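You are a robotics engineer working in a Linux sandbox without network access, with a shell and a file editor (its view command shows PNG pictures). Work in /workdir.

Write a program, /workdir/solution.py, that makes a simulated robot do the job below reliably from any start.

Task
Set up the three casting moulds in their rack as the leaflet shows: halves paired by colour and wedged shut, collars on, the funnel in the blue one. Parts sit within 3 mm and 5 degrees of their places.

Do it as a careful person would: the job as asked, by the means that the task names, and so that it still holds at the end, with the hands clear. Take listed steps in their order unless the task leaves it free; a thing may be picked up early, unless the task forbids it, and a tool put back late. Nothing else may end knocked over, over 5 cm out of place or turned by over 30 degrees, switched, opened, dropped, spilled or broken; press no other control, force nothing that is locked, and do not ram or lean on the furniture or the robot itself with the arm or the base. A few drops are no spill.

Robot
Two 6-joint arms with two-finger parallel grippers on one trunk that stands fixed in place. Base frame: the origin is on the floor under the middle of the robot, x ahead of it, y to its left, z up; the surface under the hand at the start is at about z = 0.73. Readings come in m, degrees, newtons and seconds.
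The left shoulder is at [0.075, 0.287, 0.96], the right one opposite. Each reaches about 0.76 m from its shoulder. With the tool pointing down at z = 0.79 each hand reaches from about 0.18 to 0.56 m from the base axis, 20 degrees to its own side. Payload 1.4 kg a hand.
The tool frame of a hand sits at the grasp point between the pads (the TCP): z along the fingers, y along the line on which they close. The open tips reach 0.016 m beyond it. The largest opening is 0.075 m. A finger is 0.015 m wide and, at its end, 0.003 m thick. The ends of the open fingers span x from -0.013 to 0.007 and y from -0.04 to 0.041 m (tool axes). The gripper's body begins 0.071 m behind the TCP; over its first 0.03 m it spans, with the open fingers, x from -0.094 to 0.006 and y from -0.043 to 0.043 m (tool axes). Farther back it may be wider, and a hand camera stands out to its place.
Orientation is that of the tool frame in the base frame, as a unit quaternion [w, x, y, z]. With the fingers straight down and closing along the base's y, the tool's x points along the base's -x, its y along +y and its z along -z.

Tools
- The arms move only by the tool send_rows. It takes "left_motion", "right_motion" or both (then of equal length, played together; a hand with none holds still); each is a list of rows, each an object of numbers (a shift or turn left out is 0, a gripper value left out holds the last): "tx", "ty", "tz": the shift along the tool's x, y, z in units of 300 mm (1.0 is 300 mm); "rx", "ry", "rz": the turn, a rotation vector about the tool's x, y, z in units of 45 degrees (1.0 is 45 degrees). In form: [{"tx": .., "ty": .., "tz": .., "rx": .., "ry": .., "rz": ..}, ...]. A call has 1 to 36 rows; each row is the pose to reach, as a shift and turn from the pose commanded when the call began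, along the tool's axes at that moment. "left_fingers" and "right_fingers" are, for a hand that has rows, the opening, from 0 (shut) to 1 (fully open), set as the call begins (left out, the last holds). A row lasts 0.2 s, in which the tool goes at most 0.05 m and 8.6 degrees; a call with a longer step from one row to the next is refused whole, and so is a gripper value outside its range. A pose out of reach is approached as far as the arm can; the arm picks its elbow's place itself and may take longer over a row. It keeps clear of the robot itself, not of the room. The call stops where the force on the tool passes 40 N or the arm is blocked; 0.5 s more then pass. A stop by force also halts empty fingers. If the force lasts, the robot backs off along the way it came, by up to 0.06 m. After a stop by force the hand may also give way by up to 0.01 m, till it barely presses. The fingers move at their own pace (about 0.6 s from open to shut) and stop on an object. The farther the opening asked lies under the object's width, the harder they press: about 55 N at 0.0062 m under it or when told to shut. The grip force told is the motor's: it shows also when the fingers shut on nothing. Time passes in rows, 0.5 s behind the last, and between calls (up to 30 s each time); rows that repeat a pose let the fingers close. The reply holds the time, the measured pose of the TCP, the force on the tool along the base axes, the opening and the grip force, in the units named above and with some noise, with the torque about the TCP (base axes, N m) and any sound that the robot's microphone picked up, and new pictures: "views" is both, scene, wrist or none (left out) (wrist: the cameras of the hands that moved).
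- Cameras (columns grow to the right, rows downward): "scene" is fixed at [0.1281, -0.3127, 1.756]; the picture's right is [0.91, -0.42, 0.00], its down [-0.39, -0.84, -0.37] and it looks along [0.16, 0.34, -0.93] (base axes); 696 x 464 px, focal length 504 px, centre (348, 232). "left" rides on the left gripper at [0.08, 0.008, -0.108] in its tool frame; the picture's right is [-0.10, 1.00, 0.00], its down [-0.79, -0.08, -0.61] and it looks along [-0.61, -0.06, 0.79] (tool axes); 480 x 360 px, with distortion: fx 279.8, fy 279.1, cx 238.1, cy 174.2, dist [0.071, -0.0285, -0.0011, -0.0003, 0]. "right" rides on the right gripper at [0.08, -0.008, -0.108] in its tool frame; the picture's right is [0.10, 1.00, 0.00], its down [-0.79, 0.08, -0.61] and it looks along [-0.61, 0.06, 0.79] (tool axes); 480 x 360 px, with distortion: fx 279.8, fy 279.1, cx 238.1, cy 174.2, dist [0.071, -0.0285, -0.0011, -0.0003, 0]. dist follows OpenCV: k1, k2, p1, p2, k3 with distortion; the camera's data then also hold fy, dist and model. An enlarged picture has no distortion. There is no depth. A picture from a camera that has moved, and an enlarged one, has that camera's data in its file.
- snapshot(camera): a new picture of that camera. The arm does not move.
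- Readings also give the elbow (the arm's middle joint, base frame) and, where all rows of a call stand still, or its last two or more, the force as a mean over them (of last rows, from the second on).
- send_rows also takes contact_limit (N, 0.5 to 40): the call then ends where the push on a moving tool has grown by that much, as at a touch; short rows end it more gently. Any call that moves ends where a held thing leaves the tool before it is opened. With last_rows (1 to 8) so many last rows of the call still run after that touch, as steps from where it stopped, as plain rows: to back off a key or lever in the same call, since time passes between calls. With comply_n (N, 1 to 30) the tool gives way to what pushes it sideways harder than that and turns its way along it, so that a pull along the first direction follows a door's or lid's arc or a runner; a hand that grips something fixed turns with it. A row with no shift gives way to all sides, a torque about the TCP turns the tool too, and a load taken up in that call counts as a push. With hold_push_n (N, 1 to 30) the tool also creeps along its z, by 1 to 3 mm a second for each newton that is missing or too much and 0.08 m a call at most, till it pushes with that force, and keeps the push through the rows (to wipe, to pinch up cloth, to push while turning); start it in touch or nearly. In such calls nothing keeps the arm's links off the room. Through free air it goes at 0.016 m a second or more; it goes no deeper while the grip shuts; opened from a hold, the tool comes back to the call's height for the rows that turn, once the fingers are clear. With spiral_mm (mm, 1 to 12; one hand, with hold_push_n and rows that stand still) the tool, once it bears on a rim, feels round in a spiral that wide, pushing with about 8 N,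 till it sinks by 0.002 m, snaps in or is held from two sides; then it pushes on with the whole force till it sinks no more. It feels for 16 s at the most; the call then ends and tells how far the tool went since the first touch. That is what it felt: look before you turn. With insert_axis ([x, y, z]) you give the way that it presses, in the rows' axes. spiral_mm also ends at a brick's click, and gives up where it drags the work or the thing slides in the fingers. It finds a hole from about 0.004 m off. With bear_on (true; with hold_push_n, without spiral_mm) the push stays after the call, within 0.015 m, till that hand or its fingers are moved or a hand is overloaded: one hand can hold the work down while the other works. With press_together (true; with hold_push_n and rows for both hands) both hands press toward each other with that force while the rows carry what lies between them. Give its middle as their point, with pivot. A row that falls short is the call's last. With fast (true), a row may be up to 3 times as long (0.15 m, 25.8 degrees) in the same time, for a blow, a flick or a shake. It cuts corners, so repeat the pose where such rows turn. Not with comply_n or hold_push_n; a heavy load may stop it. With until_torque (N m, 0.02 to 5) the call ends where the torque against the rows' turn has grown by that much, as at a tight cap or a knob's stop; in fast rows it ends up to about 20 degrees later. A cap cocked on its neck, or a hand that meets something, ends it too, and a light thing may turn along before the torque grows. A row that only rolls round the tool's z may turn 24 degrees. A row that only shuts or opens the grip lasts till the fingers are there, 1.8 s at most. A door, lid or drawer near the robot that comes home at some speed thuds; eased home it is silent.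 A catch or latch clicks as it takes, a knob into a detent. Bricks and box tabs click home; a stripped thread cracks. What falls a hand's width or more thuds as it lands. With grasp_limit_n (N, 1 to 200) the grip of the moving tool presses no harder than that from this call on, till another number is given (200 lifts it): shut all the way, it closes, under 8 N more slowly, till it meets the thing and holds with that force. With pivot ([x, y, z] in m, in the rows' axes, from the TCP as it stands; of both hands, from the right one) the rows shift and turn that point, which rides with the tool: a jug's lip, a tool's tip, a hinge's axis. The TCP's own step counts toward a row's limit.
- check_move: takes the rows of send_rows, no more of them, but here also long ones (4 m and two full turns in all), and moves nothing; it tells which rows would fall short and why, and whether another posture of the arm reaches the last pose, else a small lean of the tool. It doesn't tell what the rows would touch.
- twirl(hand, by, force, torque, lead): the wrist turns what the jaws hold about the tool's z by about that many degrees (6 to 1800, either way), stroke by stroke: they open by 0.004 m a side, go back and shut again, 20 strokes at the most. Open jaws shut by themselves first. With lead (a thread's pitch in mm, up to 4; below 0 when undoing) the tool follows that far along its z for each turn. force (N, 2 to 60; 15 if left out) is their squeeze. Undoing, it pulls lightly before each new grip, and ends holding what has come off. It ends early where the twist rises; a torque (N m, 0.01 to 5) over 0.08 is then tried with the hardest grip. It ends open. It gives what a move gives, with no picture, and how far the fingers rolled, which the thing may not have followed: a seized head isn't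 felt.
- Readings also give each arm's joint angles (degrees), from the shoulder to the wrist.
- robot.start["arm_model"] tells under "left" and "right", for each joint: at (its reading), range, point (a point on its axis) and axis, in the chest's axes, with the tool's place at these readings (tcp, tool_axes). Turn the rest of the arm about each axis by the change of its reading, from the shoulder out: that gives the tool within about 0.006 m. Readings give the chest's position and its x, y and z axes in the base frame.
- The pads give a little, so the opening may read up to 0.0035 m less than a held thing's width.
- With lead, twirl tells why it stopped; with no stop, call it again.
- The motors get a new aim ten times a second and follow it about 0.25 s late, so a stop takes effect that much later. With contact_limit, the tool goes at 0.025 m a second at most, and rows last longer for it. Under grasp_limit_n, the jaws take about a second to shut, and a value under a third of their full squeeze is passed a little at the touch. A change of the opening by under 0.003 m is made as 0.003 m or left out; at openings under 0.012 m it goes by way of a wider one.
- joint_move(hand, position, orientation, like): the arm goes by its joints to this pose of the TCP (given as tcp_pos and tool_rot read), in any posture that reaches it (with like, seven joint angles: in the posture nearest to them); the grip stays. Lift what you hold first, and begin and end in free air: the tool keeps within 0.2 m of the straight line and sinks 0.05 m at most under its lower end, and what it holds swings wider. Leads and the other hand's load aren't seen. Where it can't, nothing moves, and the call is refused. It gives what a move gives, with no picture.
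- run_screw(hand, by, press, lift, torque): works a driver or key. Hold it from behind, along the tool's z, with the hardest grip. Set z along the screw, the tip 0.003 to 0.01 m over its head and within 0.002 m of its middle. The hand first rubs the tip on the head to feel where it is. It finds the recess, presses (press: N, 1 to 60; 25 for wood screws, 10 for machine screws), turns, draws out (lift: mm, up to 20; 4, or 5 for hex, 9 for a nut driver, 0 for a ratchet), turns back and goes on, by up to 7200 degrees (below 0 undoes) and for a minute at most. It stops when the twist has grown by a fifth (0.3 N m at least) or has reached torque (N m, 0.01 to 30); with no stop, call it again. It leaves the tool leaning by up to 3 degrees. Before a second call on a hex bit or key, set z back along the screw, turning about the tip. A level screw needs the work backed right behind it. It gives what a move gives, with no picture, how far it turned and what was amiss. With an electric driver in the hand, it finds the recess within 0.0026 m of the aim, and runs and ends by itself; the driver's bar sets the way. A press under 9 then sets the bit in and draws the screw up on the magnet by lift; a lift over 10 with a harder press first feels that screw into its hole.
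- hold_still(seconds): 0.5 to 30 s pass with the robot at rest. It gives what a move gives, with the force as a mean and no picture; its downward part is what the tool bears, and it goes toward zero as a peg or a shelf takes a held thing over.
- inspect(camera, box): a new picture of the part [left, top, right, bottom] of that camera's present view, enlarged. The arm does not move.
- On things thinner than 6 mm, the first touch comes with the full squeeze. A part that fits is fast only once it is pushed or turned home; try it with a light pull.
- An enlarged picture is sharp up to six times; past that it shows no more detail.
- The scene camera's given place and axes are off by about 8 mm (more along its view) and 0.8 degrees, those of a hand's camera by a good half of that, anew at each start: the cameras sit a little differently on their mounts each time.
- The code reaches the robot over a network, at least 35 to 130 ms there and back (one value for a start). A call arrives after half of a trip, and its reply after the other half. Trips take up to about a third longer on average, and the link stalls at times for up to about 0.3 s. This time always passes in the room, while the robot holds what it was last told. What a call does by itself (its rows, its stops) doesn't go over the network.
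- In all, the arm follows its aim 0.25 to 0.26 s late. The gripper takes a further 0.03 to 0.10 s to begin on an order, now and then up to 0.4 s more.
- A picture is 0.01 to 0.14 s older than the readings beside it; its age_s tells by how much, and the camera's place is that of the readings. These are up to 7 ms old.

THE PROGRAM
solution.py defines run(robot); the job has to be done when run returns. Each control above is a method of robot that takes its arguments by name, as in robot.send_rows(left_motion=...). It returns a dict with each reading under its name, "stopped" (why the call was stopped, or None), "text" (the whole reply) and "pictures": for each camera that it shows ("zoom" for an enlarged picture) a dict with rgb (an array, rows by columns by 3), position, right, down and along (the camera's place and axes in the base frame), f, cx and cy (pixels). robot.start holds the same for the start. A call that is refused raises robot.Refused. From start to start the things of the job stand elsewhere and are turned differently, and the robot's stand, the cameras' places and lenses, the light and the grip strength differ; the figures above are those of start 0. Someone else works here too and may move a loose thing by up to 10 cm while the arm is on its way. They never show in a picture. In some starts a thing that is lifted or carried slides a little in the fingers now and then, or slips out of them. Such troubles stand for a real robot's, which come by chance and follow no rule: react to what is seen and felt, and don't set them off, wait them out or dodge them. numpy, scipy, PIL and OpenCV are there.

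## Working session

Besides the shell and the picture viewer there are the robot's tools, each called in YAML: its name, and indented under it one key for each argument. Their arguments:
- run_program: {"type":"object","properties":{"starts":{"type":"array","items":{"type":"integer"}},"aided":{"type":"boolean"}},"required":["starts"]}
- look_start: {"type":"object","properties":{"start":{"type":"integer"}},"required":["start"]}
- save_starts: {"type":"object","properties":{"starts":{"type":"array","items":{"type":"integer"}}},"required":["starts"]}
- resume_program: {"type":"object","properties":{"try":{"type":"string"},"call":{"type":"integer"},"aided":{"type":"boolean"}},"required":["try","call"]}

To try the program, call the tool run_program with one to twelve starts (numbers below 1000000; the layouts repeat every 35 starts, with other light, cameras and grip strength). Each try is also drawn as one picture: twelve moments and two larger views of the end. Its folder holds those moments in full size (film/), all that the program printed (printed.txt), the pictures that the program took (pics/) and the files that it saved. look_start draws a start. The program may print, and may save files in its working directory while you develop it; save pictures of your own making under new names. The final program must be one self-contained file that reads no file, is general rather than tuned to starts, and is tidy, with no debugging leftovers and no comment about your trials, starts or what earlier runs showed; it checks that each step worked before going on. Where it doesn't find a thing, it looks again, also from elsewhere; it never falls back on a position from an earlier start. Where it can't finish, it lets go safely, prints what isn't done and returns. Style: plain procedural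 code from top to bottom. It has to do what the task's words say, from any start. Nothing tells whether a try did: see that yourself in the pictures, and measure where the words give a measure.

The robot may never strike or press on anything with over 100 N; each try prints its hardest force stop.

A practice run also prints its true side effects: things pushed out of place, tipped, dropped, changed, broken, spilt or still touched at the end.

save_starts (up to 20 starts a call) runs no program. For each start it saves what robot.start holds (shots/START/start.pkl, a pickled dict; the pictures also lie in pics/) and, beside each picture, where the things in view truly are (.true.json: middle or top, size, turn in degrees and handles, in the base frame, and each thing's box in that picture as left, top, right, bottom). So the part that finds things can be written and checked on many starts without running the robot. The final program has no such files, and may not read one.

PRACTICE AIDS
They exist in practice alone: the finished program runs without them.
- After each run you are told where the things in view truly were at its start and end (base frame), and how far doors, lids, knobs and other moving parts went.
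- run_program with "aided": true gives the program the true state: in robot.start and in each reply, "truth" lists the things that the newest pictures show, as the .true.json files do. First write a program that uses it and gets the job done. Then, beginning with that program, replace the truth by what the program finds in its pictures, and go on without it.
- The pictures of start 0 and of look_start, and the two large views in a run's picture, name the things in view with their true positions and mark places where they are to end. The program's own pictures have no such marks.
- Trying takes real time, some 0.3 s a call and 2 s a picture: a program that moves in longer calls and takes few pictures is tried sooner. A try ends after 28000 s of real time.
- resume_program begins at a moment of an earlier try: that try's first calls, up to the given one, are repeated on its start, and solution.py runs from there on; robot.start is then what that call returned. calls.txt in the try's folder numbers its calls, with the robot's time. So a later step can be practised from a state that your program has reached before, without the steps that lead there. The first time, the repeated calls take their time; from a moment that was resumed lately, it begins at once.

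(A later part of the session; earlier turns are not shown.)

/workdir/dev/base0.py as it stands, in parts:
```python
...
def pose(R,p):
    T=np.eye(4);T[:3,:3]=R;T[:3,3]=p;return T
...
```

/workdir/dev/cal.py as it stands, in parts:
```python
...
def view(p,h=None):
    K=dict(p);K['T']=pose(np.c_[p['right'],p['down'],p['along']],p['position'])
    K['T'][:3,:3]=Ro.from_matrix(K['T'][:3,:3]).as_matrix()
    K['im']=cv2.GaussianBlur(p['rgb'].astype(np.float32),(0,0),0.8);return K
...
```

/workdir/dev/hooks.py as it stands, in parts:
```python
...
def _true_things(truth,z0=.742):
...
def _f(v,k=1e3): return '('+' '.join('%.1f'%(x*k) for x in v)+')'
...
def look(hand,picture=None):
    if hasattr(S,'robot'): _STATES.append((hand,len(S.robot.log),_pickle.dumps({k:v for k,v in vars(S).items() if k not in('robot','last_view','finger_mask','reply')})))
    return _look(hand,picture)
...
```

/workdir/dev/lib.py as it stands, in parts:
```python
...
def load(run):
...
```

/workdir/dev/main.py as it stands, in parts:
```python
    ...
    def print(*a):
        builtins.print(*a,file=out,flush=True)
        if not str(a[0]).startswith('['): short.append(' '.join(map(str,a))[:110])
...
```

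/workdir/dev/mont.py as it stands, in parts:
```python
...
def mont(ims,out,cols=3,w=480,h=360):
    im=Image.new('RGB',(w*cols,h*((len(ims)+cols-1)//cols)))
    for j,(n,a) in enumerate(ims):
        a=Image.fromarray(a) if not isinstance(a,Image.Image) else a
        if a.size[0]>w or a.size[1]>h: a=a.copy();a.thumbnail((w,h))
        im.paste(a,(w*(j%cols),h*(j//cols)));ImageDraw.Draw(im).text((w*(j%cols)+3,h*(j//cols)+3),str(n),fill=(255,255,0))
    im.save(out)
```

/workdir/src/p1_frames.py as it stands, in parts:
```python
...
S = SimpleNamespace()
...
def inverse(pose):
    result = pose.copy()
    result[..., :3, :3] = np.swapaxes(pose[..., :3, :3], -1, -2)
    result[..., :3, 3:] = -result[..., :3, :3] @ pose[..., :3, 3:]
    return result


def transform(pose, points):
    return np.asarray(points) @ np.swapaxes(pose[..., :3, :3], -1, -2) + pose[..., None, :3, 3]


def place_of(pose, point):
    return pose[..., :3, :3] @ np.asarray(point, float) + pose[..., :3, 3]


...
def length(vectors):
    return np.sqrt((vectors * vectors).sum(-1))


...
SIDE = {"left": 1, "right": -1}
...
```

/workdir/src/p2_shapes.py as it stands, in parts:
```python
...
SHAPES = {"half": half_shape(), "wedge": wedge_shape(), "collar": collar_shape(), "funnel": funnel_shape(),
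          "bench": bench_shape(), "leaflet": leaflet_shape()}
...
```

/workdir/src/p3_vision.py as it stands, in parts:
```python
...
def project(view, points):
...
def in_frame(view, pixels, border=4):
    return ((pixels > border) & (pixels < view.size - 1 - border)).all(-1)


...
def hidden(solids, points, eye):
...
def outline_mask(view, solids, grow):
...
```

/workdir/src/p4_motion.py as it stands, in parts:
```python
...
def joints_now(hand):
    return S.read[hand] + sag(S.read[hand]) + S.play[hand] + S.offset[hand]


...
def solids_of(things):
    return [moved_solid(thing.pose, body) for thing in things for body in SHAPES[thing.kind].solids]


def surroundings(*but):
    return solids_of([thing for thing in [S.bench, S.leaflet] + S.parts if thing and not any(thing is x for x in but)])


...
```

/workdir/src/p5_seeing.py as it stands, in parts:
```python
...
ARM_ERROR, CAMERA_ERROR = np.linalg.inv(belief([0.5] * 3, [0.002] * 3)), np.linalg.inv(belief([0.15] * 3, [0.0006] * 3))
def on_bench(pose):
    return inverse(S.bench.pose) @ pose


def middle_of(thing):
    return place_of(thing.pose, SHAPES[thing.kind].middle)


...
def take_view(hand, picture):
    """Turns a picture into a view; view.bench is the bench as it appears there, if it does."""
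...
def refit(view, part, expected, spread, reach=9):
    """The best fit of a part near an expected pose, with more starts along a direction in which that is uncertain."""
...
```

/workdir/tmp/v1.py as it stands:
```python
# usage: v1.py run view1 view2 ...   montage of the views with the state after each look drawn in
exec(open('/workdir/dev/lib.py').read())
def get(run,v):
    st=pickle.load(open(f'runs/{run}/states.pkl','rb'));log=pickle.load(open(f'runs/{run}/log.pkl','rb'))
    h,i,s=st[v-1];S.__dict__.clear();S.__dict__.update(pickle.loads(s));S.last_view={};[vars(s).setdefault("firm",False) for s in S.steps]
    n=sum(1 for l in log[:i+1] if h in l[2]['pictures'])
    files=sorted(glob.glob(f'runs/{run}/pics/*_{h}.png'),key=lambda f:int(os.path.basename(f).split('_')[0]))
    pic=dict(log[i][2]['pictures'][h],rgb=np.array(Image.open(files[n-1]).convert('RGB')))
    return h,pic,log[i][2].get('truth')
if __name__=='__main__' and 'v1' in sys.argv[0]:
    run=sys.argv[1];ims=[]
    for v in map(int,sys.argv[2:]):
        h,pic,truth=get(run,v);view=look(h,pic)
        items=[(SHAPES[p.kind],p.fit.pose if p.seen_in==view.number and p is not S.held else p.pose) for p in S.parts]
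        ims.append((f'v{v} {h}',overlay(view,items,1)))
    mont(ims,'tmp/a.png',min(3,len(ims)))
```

run_program:
  starts: [0,1,4,6,8,10]
  aided: true

```text
start 0: the program ran to its end; ended at 1751 s after 1020 calls; force stops 0; side effects: none; picture: runs/016_start0/film.png
truly, at the start (base frame, m): blue-striped mould half middle [0.438, 0.233, 0.784], turned 79.0 degrees; blue-striped mould half middle [0.276, -0.083, 0.784], turned -89.0 degrees; wooden wedge middle [0.206, 0.105, 0.777], turned -90.0 degrees; pouring collar middle [0.25, 0.244, 0.755], turned -77.0 degrees; green-striped mould half middle [0.392, 0.352, 0.784], turned -159.0 degrees; green-striped mould half middle [0.403, -0.271, 0.784], turned -42.0 degrees; wooden wedge middle [0.206, 0.03, 0.777], turned -90.0 degrees; pouring collar middle [0.258, 0.167, 0.755], turned 140.0 degrees; yellow-striped mould half middle [0.277, 0.398, 0.784], turned 41.0 degrees; yellow-striped mould half middle [0.324, -0.21, 0.784], turned -27.0 degrees; wooden wedge middle [0.206, -0.045, 0.777], turned -90.0 degrees; pouring collar middle [0.25, -0.256, 0.755], turned -115.0 degrees; slip funnel middle [0.352, -0.36, 0.772], turned 59.0 degrees; casting rack middle [0.369, 0.03, 0.777], turned -90.0 degrees; casting mould board middle [0.325, 0.03, 0.748], turned -90.0 degrees; casting mould leaflet middle [0.643, 0.004, 0.863], turned -81.0 degrees
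truly, at the end (base frame, m): blue-striped mould half middle [0.363, 0.13, 0.804], turned 90.0 degrees; blue-striped mould half middle [0.388, 0.13, 0.804], turned -90.0 degrees; wooden wedge middle [0.338, 0.13, 0.801], turned -90.0 degrees; pouring collar middle [0.375, 0.13, 0.852], turned -76.0 degrees; green-striped mould half middle [0.363, 0.031, 0.804], turned 90.0 degrees; green-striped mould half middle [0.388, 0.03, 0.804], turned -90.0 degrees; wooden wedge middle [0.269, 0.032, 0.746], turned -86.0 degrees; pouring collar middle [0.258, 0.167, 0.755], turned 140.0 degrees; yellow-striped mould half middle [0.362, -0.069, 0.8], turned 90.0 degrees; yellow-striped mould half middle [0.315, -0.203, 0.784], turned -30.0 degrees; wooden wedge middle [0.322, 0.235, 0.751], turned 149.0 degrees; pouring collar middle [0.25, -0.256, 0.755], turned -115.0 degrees; slip funnel middle [0.376, 0.129, 0.875], turned 25.0 degrees
back half of the yellow mould: the right hand met something on its way
Not done: back half of the green mould, back half of the yellow mould, front half of the green mould, front ha
cpu 444 views 355

start 1: the program ran to its end; ended at 1347 s after 745 calls; force stops 0; side effects: none; picture: runs/016_start1/film.png
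truly, at the start (base frame, m): blue-striped mould half middle [0.736, 0.14, 0.784], turned -45.0 degrees; blue-striped mould half middle [0.339, -0.277, 0.784], turned 115.0 degrees; wooden wedge middle [0.397, 0.105, 0.777], turned -135.0 degrees; pouring collar middle [0.684, 0.211, 0.755], turned 154.0 degrees; green-striped mould half middle [0.482, 0.133, 0.784], turned -85.0 degrees; green-striped mould half middle [0.223, -0.299, 0.784], turned -107.0 degrees; wooden wedge middle [0.344, 0.052, 0.777], turned -135.0 degrees; pouring collar middle [0.564, 0.232, 0.755], turned -64.0 degrees; yellow-striped mould half middle [0.655, 0.15, 0.784], turned 120.0 degrees; yellow-striped mould half middle [0.284, -0.365, 0.784], turned 17.0 degrees; wooden wedge middle [0.291, -0.001, 0.777], turned -135.0 degrees; pouring collar middle [0.281, -0.088, 0.755], turned -115.0 degrees; slip funnel middle [0.242, -0.215, 0.76], turned 115.0 degrees; casting rack middle [0.459, -0.063, 0.777], turned -135.0 degrees; casting mould board middle [0.428, -0.032, 0.748], turned -135.0 degrees; casting mould leaflet middle [0.595, -0.319, 0.863], turned -138.0 degrees
truly, at the end (base frame, m): blue-striped mould half middle [0.736, 0.14, 0.784], turned -45.0 degrees; blue-striped mould half middle [0.541, -0.005, 0.804], turned -135.0 degrees; wooden wedge middle [0.437, -0.041, 0.801], turned -135.0 degrees; pouring collar middle [0.684, 0.211, 0.755], turned 154.0 degrees; green-striped mould half middle [0.472, -0.077, 0.804], turned -135.0 degrees; green-striped mould half middle [0.455, -0.058, 0.804], turned 45.0 degrees; wooden wedge middle [0.344, 0.052, 0.777], turned -135.0 degrees; pouring collar middle [0.393, -0.139, 0.852], turned -139.0 degrees; yellow-striped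 mould half middle [0.384, -0.13, 0.804], turned 45.0 degrees; yellow-striped mould half middle [0.401, -0.148, 0.804], turned -135.0 degrees; wooden wedge middle [0.366, -0.112, 0.8], turned -135.0 degrees; pouring collar middle [0.464, -0.068, 0.852], turned 41.0 degrees; slip funnel middle [0.242, -0.215, 0.76], turned 115.0 degrees
collar of the yellow mould: the collar sits badly in the fingers
Not done: back half of the blue mould, front half of the blue mould, wedge of the blue mould, collar of the bl
cpu 376 views 279

start 4: the program ran to its end; ended at 1406 s after 793 calls; force stops 0; side effects: none; picture: runs/016_start4/film.png
truly, at the start (base frame, m): blue-striped mould half middle [0.498, 0.536, 0.784], turned 83.0 degrees; blue-striped mould half middle [0.367, 0.12, 0.784], turned -53.0 degrees; wooden wedge middle [0.306, 0.355, 0.777], turned -90.0 degrees; pouring collar middle [0.394, 0.662, 0.755], turned -92.0 degrees; green-striped mould half middle [0.355, 0.448, 0.784], turned 154.0 degrees; green-striped mould half middle [0.438, 0.056, 0.784], turned -87.0 degrees; wooden wedge middle [0.306, 0.28, 0.777], turned -90.0 degrees; pouring collar middle [0.401, 0.583, 0.755], turned -167.0 degrees; yellow-striped mould half middle [0.484, 0.658, 0.784], turned 147.0 degrees; yellow-striped mould half middle [0.57, 0.102, 0.784], turned 65.0 degrees; wooden wedge middle [0.306, 0.205, 0.777], turned -90.0 degrees; pouring collar middle [0.355, 0.04, 0.755], turned -90.0 degrees; slip funnel middle [0.408, -0.101, 0.76], turned -127.0 degrees; casting mould board middle [0.425, 0.28, 0.748], turned -90.0 degrees; casting rack middle [0.469, 0.28, 0.777], turned -90.0 degrees
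truly, at the end (base frame, m): blue-striped mould half middle [0.463, 0.381, 0.804], turned 90.0 degrees; blue-striped mould half middle [0.488, 0.381, 0.804], turned -90.0 degrees; wooden wedge middle [0.438, 0.38, 0.8], turned -90.0 degrees; pouring collar middle [0.476, 0.381, 0.852], turned 11.0 degrees; green-striped mould half middle [0.463, 0.28, 0.804], turned 90.0 degrees; green-striped mould half middle [0.488, 0.281, 0.804], turned -90.0 degrees; wooden wedge middle [0.438, 0.181, 0.8], turned -90.0 degrees; pouring collar middle [0.475, 0.281, 0.852], turned -54.0 degrees; yellow-striped mould half middle [0.488, 0.181, 0.804], turned -90.0 degrees; yellow-striped mould half middle [0.463, 0.181, 0.804], turned 90.0 degrees; wooden wedge middle [0.438, 0.279, 0.801], turned -90.0 degrees; pouring collar middle [0.476, 0.181, 0.852], turned 149.0 degrees; slip funnel middle [0.476, 0.381, 0.875], turned -141.0 degrees
collar of the green mould: the collar sits badly in the fingers
All three moulds are set up.
cpu 364 views 273

start 6: the program ran to its end; ended at 2338 s after 1295 calls; force stops 0; side effects: none; picture: runs/016_start6/film.png
truly, at the start (base frame, m): blue-striped mould half middle [0.444, 0.388, 0.784], turned 177.0 degrees; blue-striped mould half middle [0.371, -0.314, 0.784], turned -87.0 degrees; wooden wedge middle [0.206, 0.105, 0.777], turned -90.0 degrees; pouring collar middle [0.338, 0.335, 0.755], turned -19.0 degrees; green-striped mould half middle [0.253, 0.398, 0.784], turned -33.0 degrees; green-striped mould half middle [0.362, -0.214, 0.784], turned 78.0 degrees; wooden wedge middle [0.232, 0.039, 0.777], turned -113.0 degrees; pouring collar middle [0.28, 0.259, 0.755], turned -62.0 degrees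; yellow-striped mould half middle [0.368, 0.266, 0.784], turned -139.0 degrees; yellow-striped mould half middle [0.471, -0.005, 0.784], turned 105.0 degrees; wooden wedge middle [0.231, -0.127, 0.746], turned -1.0 degrees; pouring collar middle [0.3, -0.25, 0.755], turned -79.0 degrees; slip funnel middle [0.25, -0.335, 0.773], turned -90.0 degrees; casting rack middle [0.369, 0.03, 0.777], turned -90.0 degrees; casting mould board middle [0.325, 0.03, 0.748], turned -90.0 degrees; casting mould leaflet middle [0.651, 0.101, 0.863], turned -79.0 degrees
truly, at the end (base frame, m): blue-striped mould half middle [0.362, 0.129, 0.804], turned 90.0 degrees; blue-striped mould half middle [0.387, 0.13, 0.804], turned -90.0 degrees; wooden wedge middle [0.339, 0.033, 0.797], turned -91.0 degrees; pouring collar middle [0.338, 0.335, 0.755], turned -19.0 degrees; green-striped mould half middle [0.387, 0.26, 0.784], turned 150.0 degrees; green-striped mould half middle [0.366, 0.03, 0.804], turned 89.0 degrees; wooden wedge middle [0.338, 0.13, 0.801], turned -90.0 degrees; pouring collar middle [0.375, 0.129, 0.852], turned -90.0 degrees; yellow-striped mould half middle [0.447, -0.26, 0.784], turned 30.0 degrees; yellow-striped mould half middle [0.377, -0.07, 0.802], turned 90.0 degrees; wooden wedge middle [0.231, -0.127, 0.746], turned -1.0 degrees; pouring collar middle [0.3, -0.25, 0.755], turned -79.0 degrees; slip funnel middle [0.375, 0.13, 0.875], turned 22.0 degrees
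back half of the yellow mould: the right hand met something on its way
Not done: back half of the green mould, back half of the yellow mould, front half of the green mould, front ha
cpu 535 views 448

start 8: the program ran to its end; ended at 3703 s after 1868 calls; force stops 0; side effects: none; picture: runs/016_start8/film.png
truly, at the start (base frame, m): blue-striped mould half middle [0.321, 0.305, 0.784], turned -84.0 degrees; blue-striped mould half middle [0.396, -0.239, 0.784], turned 142.0 degrees; wooden wedge middle [0.206, 0.155, 0.777], turned -90.0 degrees; pouring collar middle [0.28, 0.399, 0.755], turned -37.0 degrees; green-striped mould half middle [0.37, 0.425, 0.784], turned 85.0 degrees; green-striped mould half middle [0.264, 0.113, 0.784], turned 171.0 degrees; wooden wedge middle [0.206, 0.08, 0.777], turned -90.0 degrees; pouring collar middle [0.248, 0.314, 0.755], turned -136.0 degrees; yellow-striped mould half middle [0.566, 0.359, 0.744], turned 117.0 degrees; yellow-striped mould half middle [0.469, -0.083, 0.784], turned 87.0 degrees; wooden wedge middle [0.206, 0.005, 0.777], turned -90.0 degrees; pouring collar middle [0.26, -0.111, 0.755], turned -150.0 degrees; slip funnel middle [0.296, -0.247, 0.76], turned -49.0 degrees; casting rack middle [0.369, 0.08, 0.777], turned -90.0 degrees; casting mould board middle [0.325, 0.08, 0.748], turned -90.0 degrees; casting mould leaflet middle [0.617, -0.057, 0.863], turned -90.0 degrees
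truly, at the end (base frame, m): blue-striped mould half middle [0.388, 0.18, 0.804], turned -90.0 degrees; blue-striped mould half middle [0.363, 0.18, 0.804], turned 90.0 degrees; green-striped mould half middle [0.363, 0.081, 0.804], turned 90.0 degrees; green-striped mould half middle [0.388, 0.08, 0.804], turned -90.0 degrees; pouring collar middle [0.248, 0.314, 0.755], turned -136.0 degrees; yellow-striped mould half middle [0.388, -0.019, 0.804], turned -90.0 degrees; yellow-striped mould half middle [0.363, -0.019, 0.804], turned 90.0 degrees; wooden wedge middle [0.338, 0.079, 0.799], turned -90.0 degrees; pouring collar middle [0.26, -0.111, 0.755], turned -150.0 degrees
collar of the blue mould: no way to take a collar
Not done: back half of the green mould, back half of the yellow mould, front half of the green mould, front ha
cpu 1116 views 709

start 10: the program ran to its end; ended at 2781 s after 1277 calls; force stops 0; side effects: none; picture: runs/016_start10/film.png
truly, at the start (base frame, m): blue-striped mould half middle [0.562, 0.422, 0.759], turned -73.0 degrees; blue-striped mould half middle [0.335, -0.245, 0.784], turned 155.0 degrees; wooden wedge middle [0.206, 0.155, 0.777], turned -90.0 degrees; pouring collar middle [0.267, 0.466, 0.755], turned 118.0 degrees; green-striped mould half middle [0.255, 0.238, 0.784], turned -139.0 degrees; green-striped mould half middle [0.324, -0.123, 0.784], turned -151.0 degrees; wooden wedge middle [0.206, 0.08, 0.777], turned -90.0 degrees; pouring collar middle [0.255, 0.3, 0.755], turned -90.0 degrees; yellow-striped mould half middle [0.465, 0.191, 0.784], turned 70.0 degrees; yellow-striped mould half middle [0.454, -0.182, 0.784], turned -158.0 degrees; wooden wedge middle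 [0.206, 0.005, 0.777], turned -90.0 degrees; pouring collar middle [0.237, -0.137, 0.755], turned 167.0 degrees; slip funnel middle [0.339, -0.32, 0.772], turned 77.0 degrees; casting rack middle [0.369, 0.08, 0.777], turned -90.0 degrees; casting mould board middle [0.325, 0.08, 0.748], turned -90.0 degrees; casting mould leaflet middle [0.604, 0.081, 0.863], turned -90.0 degrees
truly, at the end (base frame, m): blue-striped mould half middle [0.363, 0.181, 0.804], turned 90.0 degrees; blue-striped mould half middle [0.388, 0.181, 0.804], turned -90.0 degrees; wooden wedge middle [0.148, 0.083, 0.749], turned -75.0 degrees; pouring collar middle [0.375, 0.182, 0.852], turned -125.0 degrees; green-striped mould half middle [0.388, 0.079, 0.804], turned -90.0 degrees; green-striped mould half middle [0.363, 0.079, 0.804], turned 90.0 degrees; wooden wedge middle [0.338, 0.18, 0.801], turned -90.0 degrees; pouring collar middle [0.189, 0.322, 0.755], turned -89.0 degrees; yellow-striped mould half middle [0.363, -0.02, 0.804], turned 89.0 degrees; yellow-striped mould half middle [0.388, -0.02, 0.804], turned -91.0 degrees; wooden wedge middle [0.338, 0.079, 0.798], turned -90.0 degrees; pouring collar middle [0.237, -0.137, 0.755], turned 167.0 degrees; slip funnel middle [0.375, 0.181, 0.875], turned 61.0 degrees
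wedge of the yellow mould: no way to take a wedge
Not done: back half of the green mould, back half of the yellow mould, front half of the green mould, front ha
cpu 973 views 478
```

```bash
cd /workdir && cat > tmp/t.py <<'EOF'
# usage: t.py run [first trouble number] [how many]: the lines that lead up to each trouble
import sys,re
L=[l.rstrip() for l in open(f'/workdir/runs/{sys.argv[1]}/dbg.txt')]
a=int(sys.argv[2]) if len(sys.argv)>2 else 0;n=int(sys.argv[3]) if len(sys.argv)>3 else 2;ctx=int(sys.argv[4]) if len(sys.argv)>4 else 4
T=[i for i,l in enumerate(L) if not l.startswith('[') and not l.startswith('  !!') and not l.startswith('cpu') and not l.startswith('All')]
print('==',sys.argv[1],len(T),'troubles');last=-1
for i in T[a:a+n]:
    mv=max([j for j in range(i) if ' cost ' in L[j]],default=-1)
    for j in sorted({mv,*range(i-ctx,i+1)}):
        if j>last and j>=0: print(L[j][:150]);last=j
EOF
for s in 0 1 4 6 8 10; do python tmp/t.py 016_start$s 0 3 3; done
```

```text
== 016_start0 30 troubles
[55 v26] back half blue left final cost 0.7 from (-91.4 -113.2 1.1) w58 tilt 0>0
[59 v28]   pick 0.0 seen 0.77 (-0.8 0.9 0.9) 0.4deg gap 15.5
[62 v28]   grip 57.8 of 58.0, 33N res (0.0 -0.5 0.6)
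  !! 63 stopped in row 6 (left hand): the held thing left the tool; the commanded pose is now the measured one ['stopped in row 6 (left hand): the hel
back half of the blue mould: the left arm stopped short (stopped in row 6 (left hand): the held thing left the tool; the commanded pose is now the mea
[316 v107] wedge green left final cost 2.8 from (-155.0 0.7 3.0) w40 tilt 1>0
[337 v115]   lined 1.7deg (-2.3 0.3 -1.6) res (0.6 -1.0 0.8) held 0.53 n74 bench
[339 v116]   lined 0.6deg (-1.0 0.9 0.2) res (0.8 -0.1 0.4) held 0.58 n74 bench
[341 v117]   lowered 21.7deg (-23.6 4.7 -13.2) res (0.1 -0.1 -0.7) F [-1.3, 0.5, 1.1] held 0.71
wedge of the green mould: the left arm does not reach there
[368 v127]   lowered 1.1deg (3.7 -2.7 -6.6) res (-3.0 2.6 7.8) F [0.7, -0.2, 4.2] held 0.86
[371 v128]   lined 0.1deg (0.1 -0.7 0.7) res (-0.2 1.0 -0.9) held 0.86 n19 bench
[373 v129]   lowered 0.9deg (3.5 -2.7 -7.1) res (-2.2 1.0 7.9) F [1.8, -0.2, 5.9] held 0.83
the wedge does not go into its seat
== 016_start1 16 troubles
[126 v45] front half blue left VIA (-160.0 370.0 0.0) cost 3.4 from (-12.2 288.0 0.0) w58 tilt 48>48
[134 v47]   grip 57.8 of 58.0, 34N res (-1.7 0.4 -0.1)
[142 v50]   lined 1.1deg (0.6 3.6 -0.3) res (-1.6 -1.4 0.5) held 0.92 n84 NOBENCH
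[144 v51]   lowered 1.6deg (3.1 5.5 0.8) res (-2.4 0.3 0.2) F [-0.9, 0.3, 1.3] held 0.89
front half of the blue mould: no way to take a half
[160 v57]   CHECK back half y (-3.6 -0.4 1.4) (0.2 -0.1 0.7) e0.90 u0.29 s0.69 n103 TRUE (-3.4 -0.4 -0.5) 0
[162 v58]   CHECK back half y (-3.7 -0.4 1.4) (0.2 -0.1 0.7) e0.93 u0.23 s0.77 n158 TRUE (-3.4 -0.4 -0.5) 0
[164 v59]   CHECK back half y (-3.8 -0.4 1.3) (0.2 -0.2 0.7) e0.94 u0.22 s0.70 n158 TRUE (-3.4 -0.4 -0.5) 0
front half of the blue mould: no way to take a half
[173 v63]   CHECK back half y (-3.1 -0.8 0.7) (-0.2 0.0 0.7) e0.77 u0.27 s0.81 n103 TRUE (-3.4 -0.4 -0.5) 0
[175 v64]   CHECK back half y (-3.2 -0.9 0.8) (-0.2 -0.1 0.7) e0.80 u0.24 s0.73 n158 TRUE (-3.4 -0.4 -0.5) 0
[177 v65]   CHECK back half y (-3.2 -0.9 0.7) (-0.2 -0.1 0.8) e0.79 u0.21 s0.84 n158 TRUE (-3.4 -0.4 -0.5) 0
front half of the blue mould: no way to take a half
== 016_start4 5 troubles
[93 v35] back half yellow left VIA (-160.0 -170.0 0.0) cost 3.8 from (14.9 378.5 -0.0) w58 tilt 36>36
[125 v47]   lowered 0.3deg (-1.1 -0.7 -4.1) res (0.4 -0.2 4.9) F [-2.0, 1.9, 4.0] held 0.67
[128 v48]   lined 0.4deg (1.3 -1.1 2.1) res (-1.3 0.8 -2.0) held 0.69 n141 NOBENCH
[130 v49]   lowered 0.4deg (-1.1 0.2 -4.1) res (2.1 -1.0 5.1) F [2.0, 0.1, 3.8] held 0.69
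back half of the yellow mould: the half does not go into its seat
[151 v56] back half yellow right VIA (-160.0 -170.0 0.0) cost 3.7 from (57.1 -280.7 0.1) w58 tilt 35>36
[186 v69]   lowered 0.3deg (-0.1 -0.9 -5.2) res (0.8 1.2 6.2) F [-0.6, -1.2, 4.7] held 0.73
[189 v70]   lined 0.6deg (1.0 2.4 2.3) res (-0.9 -1.5 -2.3) held 0.74 n145 bench
[191 v71]   lowered 0.3deg (-0.3 0.4 -5.4) res (0.7 1.9 6.6) F [-1.5, -1.3, 2.7] held 0.72
back half of the yellow mould: the half does not go into its seat
[211 v77] back half yellow right VIA (-160.0 -300.0 0.0) cost 3.4 from (49.8 -369.8 -0.3) w58 tilt 24>24
[244 v89]   lowered 0.2deg (1.0 0.4 -4.1) res (-1.1 -0.0 5.1) F [-1.3, -1.4, 4.6] held 0.81
[247 v90]   lined 0.3deg (1.1 0.1 0.2) res (-0.8 0.1 -0.1) held 0.83 n71 NOBENCH
[249 v91]   lowered 0.2deg (0.4 -0.5 -4.3) res (0.7 0.5 5.3) F [1.5, -0.8, 3.3] held 0.80
back half of the yellow mould: the half does not go into its seat
== 016_start6 27 troubles
[249 v81] wedge green left final cost 2.3 from (-153.8 74.5 0.1) w40 tilt 0>0
[299 v97]   CHECK wedge g (-0.6 0.8 0.7) (1.2 -0.1 -0.1) e0.28 u1.11 s0.56 n76 TRUE (-0.5 0.0 1.0) 0
[301 v98]   CHECK wedge g (-0.5 0.8 1.0) (1.1 -0.1 0.1) e0.28 u1.01 s0.52 n56 TRUE (-0.5 0.0 1.0) 0
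[303 v99]   CHECK wedge g (-0.6 0.7 0.6) (1.0 0.0 0.1) e0.24 u0.73 s0.79 n48 TRUE (-0.5 0.0 1.0) 0
wedge of the green mould: not in its place
wedge of the green mould: no way to take a wedge
[326 v110]   CHECK back half y (-0.8 0.3 0.9) (-0.4 -0.2 0.0) e0.22 u0.66 s0.61 n51 TRUE (0.0 1.0 -0.5) 0
[326 v110]   CHECK front half g (-0.3 -1.5 0.5) (-0.7 -0.4 0.0) e0.49 u0.29 s0.71 n113 TRUE (-0.0 -1.0 -0.5) 0
[326 v110]   CHECK front half y (-1.0 -0.6 1.1) (-1.4 0.2 -0.4) e0.29 u0.41 s0.78 n91 TRUE (-0.0 1.0 -0.5) 0
wedge of the green mould: no way to take a wedge
== 016_start8 62 troubles
[85 v31] back half yellow left VIA (-160.0 327.5 14.0) cost 10.4 from (160.9 261.2 2.2) w58 tilt 18>18
[117 v43]   lowered 0.7deg (1.5 0.8 -6.5) res (-0.1 -0.0 6.8) F [-2.3, -2.5, 16.7] held 0.82
[120 v44]   lined 0.6deg (0.1 1.3 -0.7) res (0.3 -1.2 0.1) held 0.82 n105 NOBENCH
[122 v45]   lowered 0.6deg (0.2 1.0 -6.4) res (-0.1 0.3 7.4) F [-0.8, -3.1, 15.6] held 0.81
back half of the yellow mould: the half does not go into its seat
[148 v54] back half yellow left VIA (-138.7 333.2 14.0) cost 11.3 from (18.6 230.3 15.5) w58 tilt 7>6
[180 v66]   lowered 0.5deg (-0.2 -1.1 -5.4) res (0.6 1.1 6.6) F [-1.4, 0.0, 8.9] held 0.95
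[183 v67]   lined 0.1deg (0.1 0.0 0.5) res (-0.1 0.0 -0.5) held 0.94 n76 NOBENCH
[185 v68]   lowered 0.2deg (-0.3 -1.0 -5.5) res (0.4 0.9 6.6) F [-1.8, -0.7, 9.0] held 0.96
back half of the yellow mould: the half does not go into its seat
[204 v74] back half yellow left VIA (-138.8 333.2 14.0) cost 11.5 from (26.8 209.0 15.1) w58 tilt 6>6
[236 v86]   lowered 0.1deg (-0.1 -0.8 -5.6) res (0.5 1.2 6.6) F [-1.1, 0.1, 9.2] held 0.95
[239 v87]   lined 0.1deg (0.5 0.1 0.1) res (-0.6 -0.2 0.1) held 0.96 n76 NOBENCH
[241 v88]   lowered 0.1deg (0.2 -0.6 -5.5) res (0.3 0.7 6.4) F [-0.9, -1.3, 8.5] held 0.95
back half of the yellow mould: the half does not go into its seat
== 016_start10 26 troubles
[197 v69] front half blue left VIA (70.0 230.0 0.0) cost 7.0 from (-22.2 187.5 28.4) w28 tilt 41>48
[231 v82]   lowered 1.0deg (-2.2 1.6 -7.8) res (2.6 -1.5 8.2) F [-1.2, 0.4, 5.7] held 0.66
[234 v83]   lined 0.4deg (-0.1 -1.0 1.4) res (0.3 0.6 -1.5) held 0.67 n49 NOBENCH
[236 v84]   lowered 0.4deg (-3.2 1.3 -7.5) res (2.7 -1.8 8.2) F [-2.4, 1.2, 4.5] held 0.69
front half of the blue mould: the half does not go into its seat
[263 v94]   lowered 2.3deg (-9.8 -1.5 -7.2) res (7.7 1.5 7.4) F [-3.1, -0.7, 5.8] held 0.66
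[266 v95]   lined 0.7deg (0.5 -0.2 0.7) res (-0.8 -0.2 -0.7) held 0.70 n49 NOBENCH
[268 v96]   lowered 3.6deg (-8.1 -2.4 -7.6) res (6.5 1.5 7.8) F [-1.6, -0.4, 4.9] held 0.65
the half does not go into its seat
[295 v106]   lowered 1.4deg (-10.7 -6.0 -8.7) res (9.2 5.5 8.5) F [-2.9, -2.0, 10.2] held 0.66
[298 v107]   lined 0.8deg (1.3 -1.8 0.9) res (-1.3 1.0 -0.8) held 0.75 n45 NOBENCH
[300 v108]   lowered 2.4deg (-7.1 -6.3 -7.7) res (7.7 3.7 7.7) F [-5.5, -2.1, 10.1] held 0.75
the half does not go into its seat
```

```bash
cd /workdir && cat > tmp/k5.py <<'EOF'
# held part: estimate against truth, in the bench frame and in the base frame
exec(open('/workdir/tmp/v1.py').read())
run=sys.argv[1];log=pickle.load(open(f'runs/{run}/log.pkl','rb'))
B=[t for l in log for t in _true_things(l[2].get('truth') or []) if t.kind=='bench'][0].pose
for v in map(int,sys.argv[2:]):
    h,pic,truth=get(run,v);view=look(h,pic);p=S.held
    if p is None: print(v,'nothing held');continue
    c=middle_of(p);t=min([t for t in _true_things(truth) if t.kind==p.kind],key=lambda t:length(t.centre-c))
    cb=place_of(inverse(S.bench.pose),c);cv=place_of(inverse(view.bench),c) if view.bench is not None else cb
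    print(v,h,p.kind,'est',_f(cb),'in view',_f(cv),'true',_f(place_of(inverse(B),t.centre)),'tilt',t.tilt,'%.0f'%np.degrees(np.arccos(p.pose[2,2])),'s%.2f/%.2f n%d'%(S.heldfit.score,S.heldfit.support,S.heldfit.count),'q',joints_now(h).round(0),'off',S.offset[h].round(1),'bz',_f(S.bench.pose[:3,3]-B[:3,3]))
EOF
python tmp/k5.py 016_start4 46 47 68 69 89; python tmp/k5.py 016_start8 42 43 65 66;python tmp/k5.py 016_start10 81 82
```

```text
46 left half est (-159.4 -169.3 52.9) in view (-159.4 -169.3 52.9) true (-161.0 -168.0 49.0) tilt 1 1 s0.68/0.81 n141 q [ 26.  23. 117.  44.  55. -97.] off [ 0.7 -0.1  0.  -2.8 -2.  -3.9] bz (9.9 -9.3 -3.1)
47 left half est (-159.0 -169.5 46.6) in view (-159.0 -169.5 46.6) true (-161.0 -168.0 43.0) tilt 1 0 s0.67/0.81 n141 q [ 26.  24. 117.  43.  55. -97.] off [ 0.7 -0.1  0.  -2.8 -2.  -3.9] bz (9.9 -9.3 -3.1)
68 right half est (-160.5 -170.3 51.6) in view (-160.3 -170.6 52.3) true (-159.0 -169.0 48.0) tilt 1 0 s0.76/0.86 n145 q [ 58.  33. 106.   6.  90.  -1.] off [-2.5  0.   1.2  0.6 -2.6  0.7] bz (9.8 -12.4 -3.7)
69 right half est (-159.6 -168.9 47.1) in view (-159.8 -169.3 47.7) true (-158.0 -167.0 43.0) tilt 1 0 s0.73/0.84 n145 q [ 58.  33. 106.   5.  90.  -1.] off [-2.5 -0.   1.2  0.6 -2.7  0.7] bz (9.8 -12.6 -3.7)
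89 right half est (-160.9 -300.3 46.6) in view (-160.9 -300.3 46.6) true (-160.0 -301.0 43.0) tilt 0 0 s0.81/0.85 n71 q [ 30.  31. 114.  34.  66.  93.] off [-2.5  0.1  1.1  0.5 -2.7  0.6] bz (9.9 -11.6 -3.7)
42 left half est (-161.1 369.2 23.7) in view (-161.1 369.2 23.7) true (-162.0 367.0 19.0) tilt 91 90 s0.82/0.82 n105 q [-49.   7. 151.   6. 101.  39.] off [ 0.2 -0.1  0.2 -1.2  2.4 -2.6] bz (4.0 6.8 -1.3)
43 left half est (-161.3 369.2 20.0) in view (-161.3 369.2 20.0) true (-162.0 367.0 16.0) tilt 92 91 s0.82/0.82 n105 q [-49.   8. 152.   4. 101.  39.] off [ 0.2 -0.1  0.2 -1.2  2.4 -2.6] bz (4.0 6.8 -1.3)
65 left half est (-160.5 370.0 23.5) in view (-160.5 370.0 23.5) true (-161.0 368.0 19.0) tilt 90 90 s0.95/0.95 n76 q [-66.  19. 138.  26.  85.  55.] off [ 0.2 -0.1  0.2 -1.2  2.4 -2.6] bz (4.0 6.8 -1.3)
66 left half est (-159.9 371.1 19.6) in view (-159.9 371.1 19.6) true (-160.0 368.0 15.0) tilt 90 90 s0.95/0.95 n76 q [-66.  20. 138.  25.  85.  55.] off [ 0.2 -0.1  0.2 -1.2  2.4 -2.6] bz (4.0 6.8 -1.3)
81 left half est (69.1 229.9 51.4) in view (69.1 229.9 51.4) true (71.0 227.0 47.0) tilt 9 1 s0.60/0.65 n56 q [-14.  27. 120.  19.  54. -68.] off [ 1.1  0.   0.3 -1.2  1.5 -1.8] bz (-0.3 -1.3 -2.3)
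82 left half est (71.5 228.7 50.3) in view (71.5 228.7 50.3) true (74.0 225.0 47.0) tilt 8 1 s0.66/0.67 n56 q [-14.  27. 120.  18.  54. -68.] off [ 1.1  0.   0.3 -1.2  1.5 -1.8] bz (-0.3 -1.3 -2.3)
```

```bash
cd /workdir && grep -n -B7 "sits badly" runs/016_start4/dbg.txt runs/016_start1/dbg.txt | cut -d/ -f3 | cut -c1-140 | head -30; python tmp/t.py 016_start8 3 60 0 | grep -v '^\[' | sort | uniq -c | sort -rn | head -8;  python tmp/t.py 016_start10 3 60 0 | grep -v '^\[' | sort | uniq -c | sort -rn | head -8; grep -h -c 'left the tool' runs/016*/dbg.txt
```

```text
dbg.txt-209-[604 v204]   CHECK collar b (0.2 0.4 -0.2) (-0.2 -0.6 -0.0) e0.15 u0.86 s0.80 n66 TRUE (0.5 1.0 -0.0) 0
dbg.txt-210-[606 v205]   CHECK collar b (0.2 0.4 -0.2) (-0.2 -0.6 -0.0) e0.15 u0.86 UNSEEN m0 TRUE (0.5 1.0 -0.0) 0
dbg.txt-211-[608 v206]   CHECK collar b (0.1 0.5 0.8) (-0.1 0.3 0.0) e0.28 u0.51 s0.59 n96 TRUE (0.5 1.0 -0.0) 0
dbg.txt-212-[612 v208] collar green left final cost 1.6 from (-63.9 305.9 0.2) w39 tilt 24>24
dbg.txt-213-[614 v209]   pick 0.035 seen 0.84 (-0.8 0.1 0.8) 0.0deg gap 12.5
dbg.txt-214-[616 v210]   pick 0.0 seen 0.78 (-0.7 1.7 1.9) 0.0deg gap 13.6
dbg.txt-215-[619 v210]   grip 37.4 of 39.0, 20N res (-0.7 1.4 0.2)
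dbg.txt:216:collar of the green mould: the collar sits badly in the fingers
--
dbg.txt-295-[657 v247]   lowered 0.2deg (1.2 2.1 -4.2) res (-0.9 -0.5 5.2) F [-1.6, 2.4, 4.7] held 0.88
dbg.txt-296-[660 v248]   lined 0.2deg (-0.3 -0.1 -0.5) res (0.2 -0.2 0.5) held 0.88 n63 NOBENCH
dbg.txt-297-[662 v249]   lowered 0.4deg (-1.7 0.3 -4.0) res (0.6 -1.0 5.0) F [0.6, 0.7, 3.5] held 0.88
dbg.txt-298-[667 v250] collar yellow right final cost 2.1 from (-159.4 -179.5 0.6) w39 tilt 24>24
dbg.txt-299-[670 v251]   pick 0.035 seen 0.95 (0.7 3.9 2.4) 0.6deg gap 11.4
dbg.txt-300-[672 v252]   pick 0.0 seen 0.96 (-0.0 5.4 3.4) 0.3deg gap 12.9
dbg.txt-301-[675 v252]   grip 38.0 of 39.0, 16N res (-2.1 -0.4 -0.8)
dbg.txt:302:collar of the yellow mould: the collar sits badly in the fingers
     13 wedge of the yellow mould: no way to take a wedge
     12 collar of the blue mould: no way to take a collar
     11 the half does not go into its seat
      9 wedge of the green mould: no way to take a wedge
      3 back half of the yellow mould: the left arm stopped short (out of reach)
      2 wedge of the green mould: the left hand met something on its way
      2 the right arm cannot follow a straight line here
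      1 wedge of the green mould: the left arm does not reach there
     13 wedge of the yellow mould: no way to take a wedge
      8 wedge of the green mould: the left hand met something on its way
      1 wedge of the green mould: not in its place
      1 Not done: back half of the green mould, back half of the yellow mould, front half of the green mould, front half of the yellow mould, wedge of the gre
      1 == 016_start10 26 troubles
2
0
0
2
0
0
```

```bash
cd /workdir && python tmp/t.py 016_start0 3 5 3; python tmp/t.py 016_start6 14 5 3; sed -n '/^\[5[0-9][0-9].*wedge green/,$p' runs/016_start10/dbg.txt | head -0; python tmp/t.py 016_start10 3 4 4
```

```text
== 016_start0 30 troubles
[316 v107] wedge green left final cost 2.8 from (-155.0 0.7 3.0) w40 tilt 1>0
[400 v139]   lowered 1.4deg (-0.9 4.7 -8.0) res (0.6 -4.1 9.8) F [-1.2, -0.3, 12.2] held 0.78
[403 v140]   lined 0.6deg (1.0 0.4 1.5) res (-0.9 -0.2 -1.3) held 0.85 n18 NOBENCH
[405 v141]   lowered 1.5deg (1.3 4.0 -6.0) res (-0.2 -2.7 7.6) F [-2.2, -1.4, 10.0] held 0.81
the wedge does not go into its seat
[469 v167] wedge green left final cost 2.8 from (-154.4 -74.8 5.8) w40 tilt 1>0
[484 v172]   lined 1.0deg (-0.1 1.0 0.4) res (0.2 -0.6 0.1) held 0.55 n74 bench
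[486 v173]   lined 1.0deg (-0.4 1.1 -0.2) res (-0.1 -0.4 -0.6) held 0.56 n74 bench
[488 v174]   lowered 31.7deg (-33.6 1.0 -19.0) res (0.6 -0.5 0.3) F [-0.7, -0.4, 0.9] held 0.62
wedge of the green mould: the left arm does not reach there
the left arm does not reach there
[523 v188]   CHECK front half g (-0.6 -0.0 1.6) (-1.2 -0.4 -0.1) e0.41 u0.49 UNSEEN m0 TRUE (-0.0 1.0 -0.5) 0
[525 v189]   CHECK front half g (-0.9 -0.1 1.8) (-1.2 0.2 -0.3) e0.46 u0.31 s0.58 n158 TRUE (-0.0 1.0 -0.5) 0
[525 v189]   CHECK front half y (-1.7 -0.3 1.4) (-0.1 -0.1 -0.0) e0.41 u0.25 s0.55 n61 TRUE (-1.0 0.0 -0.5) 0
wedge of the green mould: no way to take a wedge
[541 v196]   CHECK back half y (-1.1 -1.5 1.3) (-0.9 -0.7 1.8) e0.48 u0.32 s0.73 n88 TRUE (-1.0 -1.0 -0.5) 0
[541 v196]   CHECK front half g (-0.9 -0.3 1.3) (-1.3 -0.2 0.0) e0.32 u0.24 s0.67 n87 TRUE (-0.0 1.0 -0.5) 0
[541 v196]   CHECK front half y (-1.6 -1.4 0.8) (-1.1 0.0 1.2) e0.48 u0.30 s0.64 n117 TRUE (-1.0 0.0 -0.5) 0
wedge of the green mould: no way to take a wedge
== 016_start6 27 troubles
[681 v240] back half yellow right final cost 2.3 from (79.3 -291.5 -0.6) w58 tilt 13>12
[683 v241]   pick 0.035 seen 0.83 (-0.5 0.4 -0.5) 0.4deg gap 30.0
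[685 v242]   pick 0.0 seen 0.79 (-0.3 0.8 -0.5) 0.3deg gap 30.0
[688 v242]   grip 57.8 of 58.0, 31N res (0.5 -0.7 0.6)
back half of the yellow mould: the right hand met something on its way
[705 v248]   lowered 0.3deg (1.0 2.1 -1.6) res (0.7 0.1 2.4) F [0.3, 0.4, 1.0] held 0.73
[710 v249]   CHECK back half g (0.7 -0.6 0.6) (0.4 -1.1 0.2) e0.20 u1.00 UNSEEN m0 TRUE (0.0 -1.0 -0.5) 0
[712 v250]   CHECK back half g (-0.2 -0.1 0.4) (0.2 -0.3 -0.3) e0.10 u0.71 s0.72 n97 TRUE (0.0 -1.0 -0.5) 0
back half of the green mould: not in its place
[722 v255] back half green left final cost 1.3 from (20.6 3.4 17.2) w58 tilt 2>0
[725 v256]   pick 0.035 seen 0.71 (1.1 -2.7 2.8) 1.0deg gap 9.3
[727 v257]   pick 0.0 seen 0.74 (0.8 -3.3 2.9) 0.9deg gap 8.8
[730 v257]   grip 58.0 of 58.0, 30N res (1.1 0.4 1.7)
back half of the green mould: the left hand met something on its way
[752 v264] back half green left final cost 1.3 from (22.0 232.1 -0.3) w58 tilt 0>0
[754 v265]   pick 0.035 seen 0.79 (0.9 1.1 0.1) 0.3deg gap 17.1
[756 v266]   pick 0.0 seen 0.78 (0.4 1.1 0.4) 0.4deg gap 17.2
[759 v266]   grip 57.8 of 58.0, 30N res (0.8 -0.4 0.9)
back half of the green mould: the left hand met something on its way
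[781 v273] back half green left final cost 2.3 from (20.7 373.4 -0.7) w58 tilt 1>0
[783 v274]   pick 0.035 seen 0.82 (-0.8 1.6 -0.4) 0.5deg gap 30.0
[785 v275]   pick 0.0 seen 0.80 (-0.9 0.6 0.7) 0.6deg gap 30.0
[788 v275]   grip 57.8 of 58.0, 33N res (0.2 -0.5 0.8)
back half of the green mould: the left hand met something on its way
== 016_start10 26 troubles
[471 v165] wedge green left final cost 2.4 from (-155.3 -75.4 1.0) w40 tilt 0>0
[508 v179]   CHECK wedge g (0.7 0.6 5.8) (-0.7 0.5 -0.1) e0.27 u1.30 s0.51 n24 TRUE (-0.5 0.0 0.0) 0
[510 v180]   CHECK wedge g (-0.0 0.1 6.0) (-0.8 0.9 0.3) e0.15 u0.97 s0.46 n35 TRUE (-0.5 0.0 0.0) 0
[512 v181]   CHECK wedge g (-0.0 0.1 6.0) (-0.8 0.9 0.3) e0.15 u0.97 UNSEEN m1 TRUE (-0.5 0.0 0.0) 0
[514 v182]   CHECK wedge g (-0.0 0.1 6.0) (-0.8 0.9 0.3) e0.15 u0.97 UNSEEN m2 TRUE (-0.5 0.0 0.0) 0
wedge of the green mould: not in its place
[531 v190] wedge green left final cost 2.4 from (-155.6 74.8 2.1) w40 tilt 1>0
[534 v191]   pick 0.035 seen 0.59 (0.8 0.2 0.7) 0.3deg gap 18.5
[536 v192]   pick 0.0 seen 0.80 (1.9 -0.6 -0.7) 0.3deg gap 17.0
[539 v192]   grip 39.0 of 40.0, 29N res (-1.2 -0.1 -1.7)
wedge of the green mould: the left hand met something on its way
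[587 v210] wedge green left final cost 2.9 from (-154.2 -77.9 1.2) w40 tilt 1>0
[589 v211]   pick 0.035 seen 0.52 (0.2 0.3 -1.1) 0.3deg gap 12.5
[591 v212]   pick 0.0 UNSEEN (-0.2 0.1 -0.1) 0.0deg gap 14.0
[594 v212]   grip 39.4 of 40.0, 29N res (-0.7 -0.5 -0.1)
wedge of the green mould: the left hand met something on its way
[644 v232] wedge green left final cost 3.4 from (-154.8 -1.3 0.6) w40 tilt 1>0
[646 v233]   pick 0.035 seen 0.60 (-0.2 0.5 1.4) 0.2deg gap 17.4
[648 v234]   pick 0.0 seen 0.82 (2.2 0.5 0.5) 1.1deg gap 15.4
[651 v234]   grip 39.4 of 40.0, 28N res (-0.9 1.1 -1.0)
wedge of the green mould: the left hand met something on its way
```

```bash
cd /workdir && cat >> tmp/v1.py <<'EOF'
class Run:
    def __init__(s,run):
        s.run=run;s.st=pickle.load(open(f'runs/{run}/states.pkl','rb'));s.log=pickle.load(open(f'runs/{run}/log.pkl','rb'))
        s.files={h:sorted(glob.glob(f'runs/{run}/pics/*_{h}.png'),key=lambda f:int(os.path.basename(f).split('_')[0])) for h in SIDE}
        s.cnt={h:np.cumsum([h in l[2]['pictures'] for l in s.log]) for h in SIDE}
        B=[t for l in s.log for t in _true_things(l[2].get('truth') or []) if t.kind=='bench'];s.B=B[0].pose if B else None
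    def get(s,v):
        h,i,x=s.st[v-1];S.__dict__.clear();S.__dict__.update(pickle.loads(x));S.last_view={};[vars(t).setdefault("firm",False) for t in S.steps]
        i=min(i,len(s.log)-1) if v>2 else 0
        if h not in s.log[i][2]['pictures'] or s.cnt[h][i]>len(s.files[h]): return None
        return h,dict(s.log[i][2]['pictures'][h],rgb=np.array(Image.open(s.files[h][s.cnt[h][i]-1]).convert('RGB'))),s.log[i][2].get('truth')
EOF
cat > tmp/c5.py <<'EOF'
exec(open('/workdir/tmp/v1.py').read())
ims=[];rs=np.random.RandomState(0);out={}
for run in ['015_start2','016_start0','016_start1','016_start4','016_start6','016_start8','016_start10']:
    R=Run(run);W=[];Bg=[]
    for v in range(26,min(len(R.st),260),3):
        g=R.get(v)
        if not g: continue
        h,pic,truth=g;view=take_view(h,pic);T=_true_things(truth)
        other=outline_mask(view,view.blockers+solids_of([p for p in S.parts if p.kind!='wedge']+([S.leaflet] if S.leaflet else [])),4)
        wm=outline_mask(view,solids_of([p for p in S.parts if p.kind=='wedge']),8)
        board=outline_mask(view,solids_of([S.bench]),0)
        px=view.smooth[board&~other&~wm];Bg.append(px[rs.choice(len(px),min(len(px),1500))]) if len(px) else 0
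        for p in S.parts:
            if p.kind!='wedge': continue
            t=[t for t in T if t.kind=='wedge' and length(place_of(inverse(R.B),t.centre)-place_of(on_bench(p.pose),SHAPES['wedge'].middle))<.007]
            if not t: continue
            f=refit(view,p,p.pose,ARM_ERROR)
            if f.support<.6 or f.count<35: continue
            pts=transform(f.pose,np.c_[rs.uniform(-.006,-.001,400),rs.uniform(-.017,.017,400),rs.uniform(.004,.067,400)])
            pts=pts[~hidden(view.blockers+surroundings(p),pts,view.camera[:3,3])];u=project(view,pts)[0];u=np.rint(u[in_frame(view,u)]).astype(int)
            W.append(view.smooth[u[:,1],u[:,0]])
    out[run]=W,Bg=np.vstack(W),np.vstack(Bg)
    im=np.zeros((240,240,3),np.uint8)
    for k,P in ((0,W),(1,Bg)):
        r,g,b=np.log(P+8).T;H=np.histogram2d(b-g,r-g,[120,120],[[-1,.2],[-.1,1.1]])[0]
        im[...,k]=cv2.resize((255*(H/H.max())**.35).astype(np.uint8),(240,240),interpolation=0)
    for c in (.08,.2): cv2.line(im,(int((c+.8+.1)*200),0),(int((c-.16+.1)*200),239),(90,90,255))
    ims.append((run[4:],im));print(run,len(W),np.percentile(W.max(1),[5,50,95]),np.percentile(Bg.max(1),[5,50,95]))
pickle.dump(out,open('tmp/cols.pkl','wb'));mont(ims,'tmp/a.png',4,240,240)
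EOF
time python tmp/c5.py
```

```text
015_start2 10184 [ 18.5424  47.9222 116.9567] [ 42.4056 117.6111 167.0124]
016_start0 17515 [ 20.457   66.6722 118.6137] [ 39.4963 112.2448 173.3651]
016_start1 22286 [ 29.0724  61.8942 125.8655] [ 43.2128 126.2435 182.5174]
016_start4 10388 [ 19.3516  44.8128 102.0689] [ 42.3822 108.8697 167.9047]
016_start6 14958 [ 21.7407  86.389  129.0398] [ 38.6876 115.2812 165.2378]
016_start8 1256 [31.2517 57.7103 91.1609] [ 43.7365  91.0961 129.2388]
016_start10 17143 [ 17.5575  47.8099 109.0442] [ 39.3    107.7861 159.1954]
real	1m21.278s
user	1m24.119s
sys	0m1.100s
```

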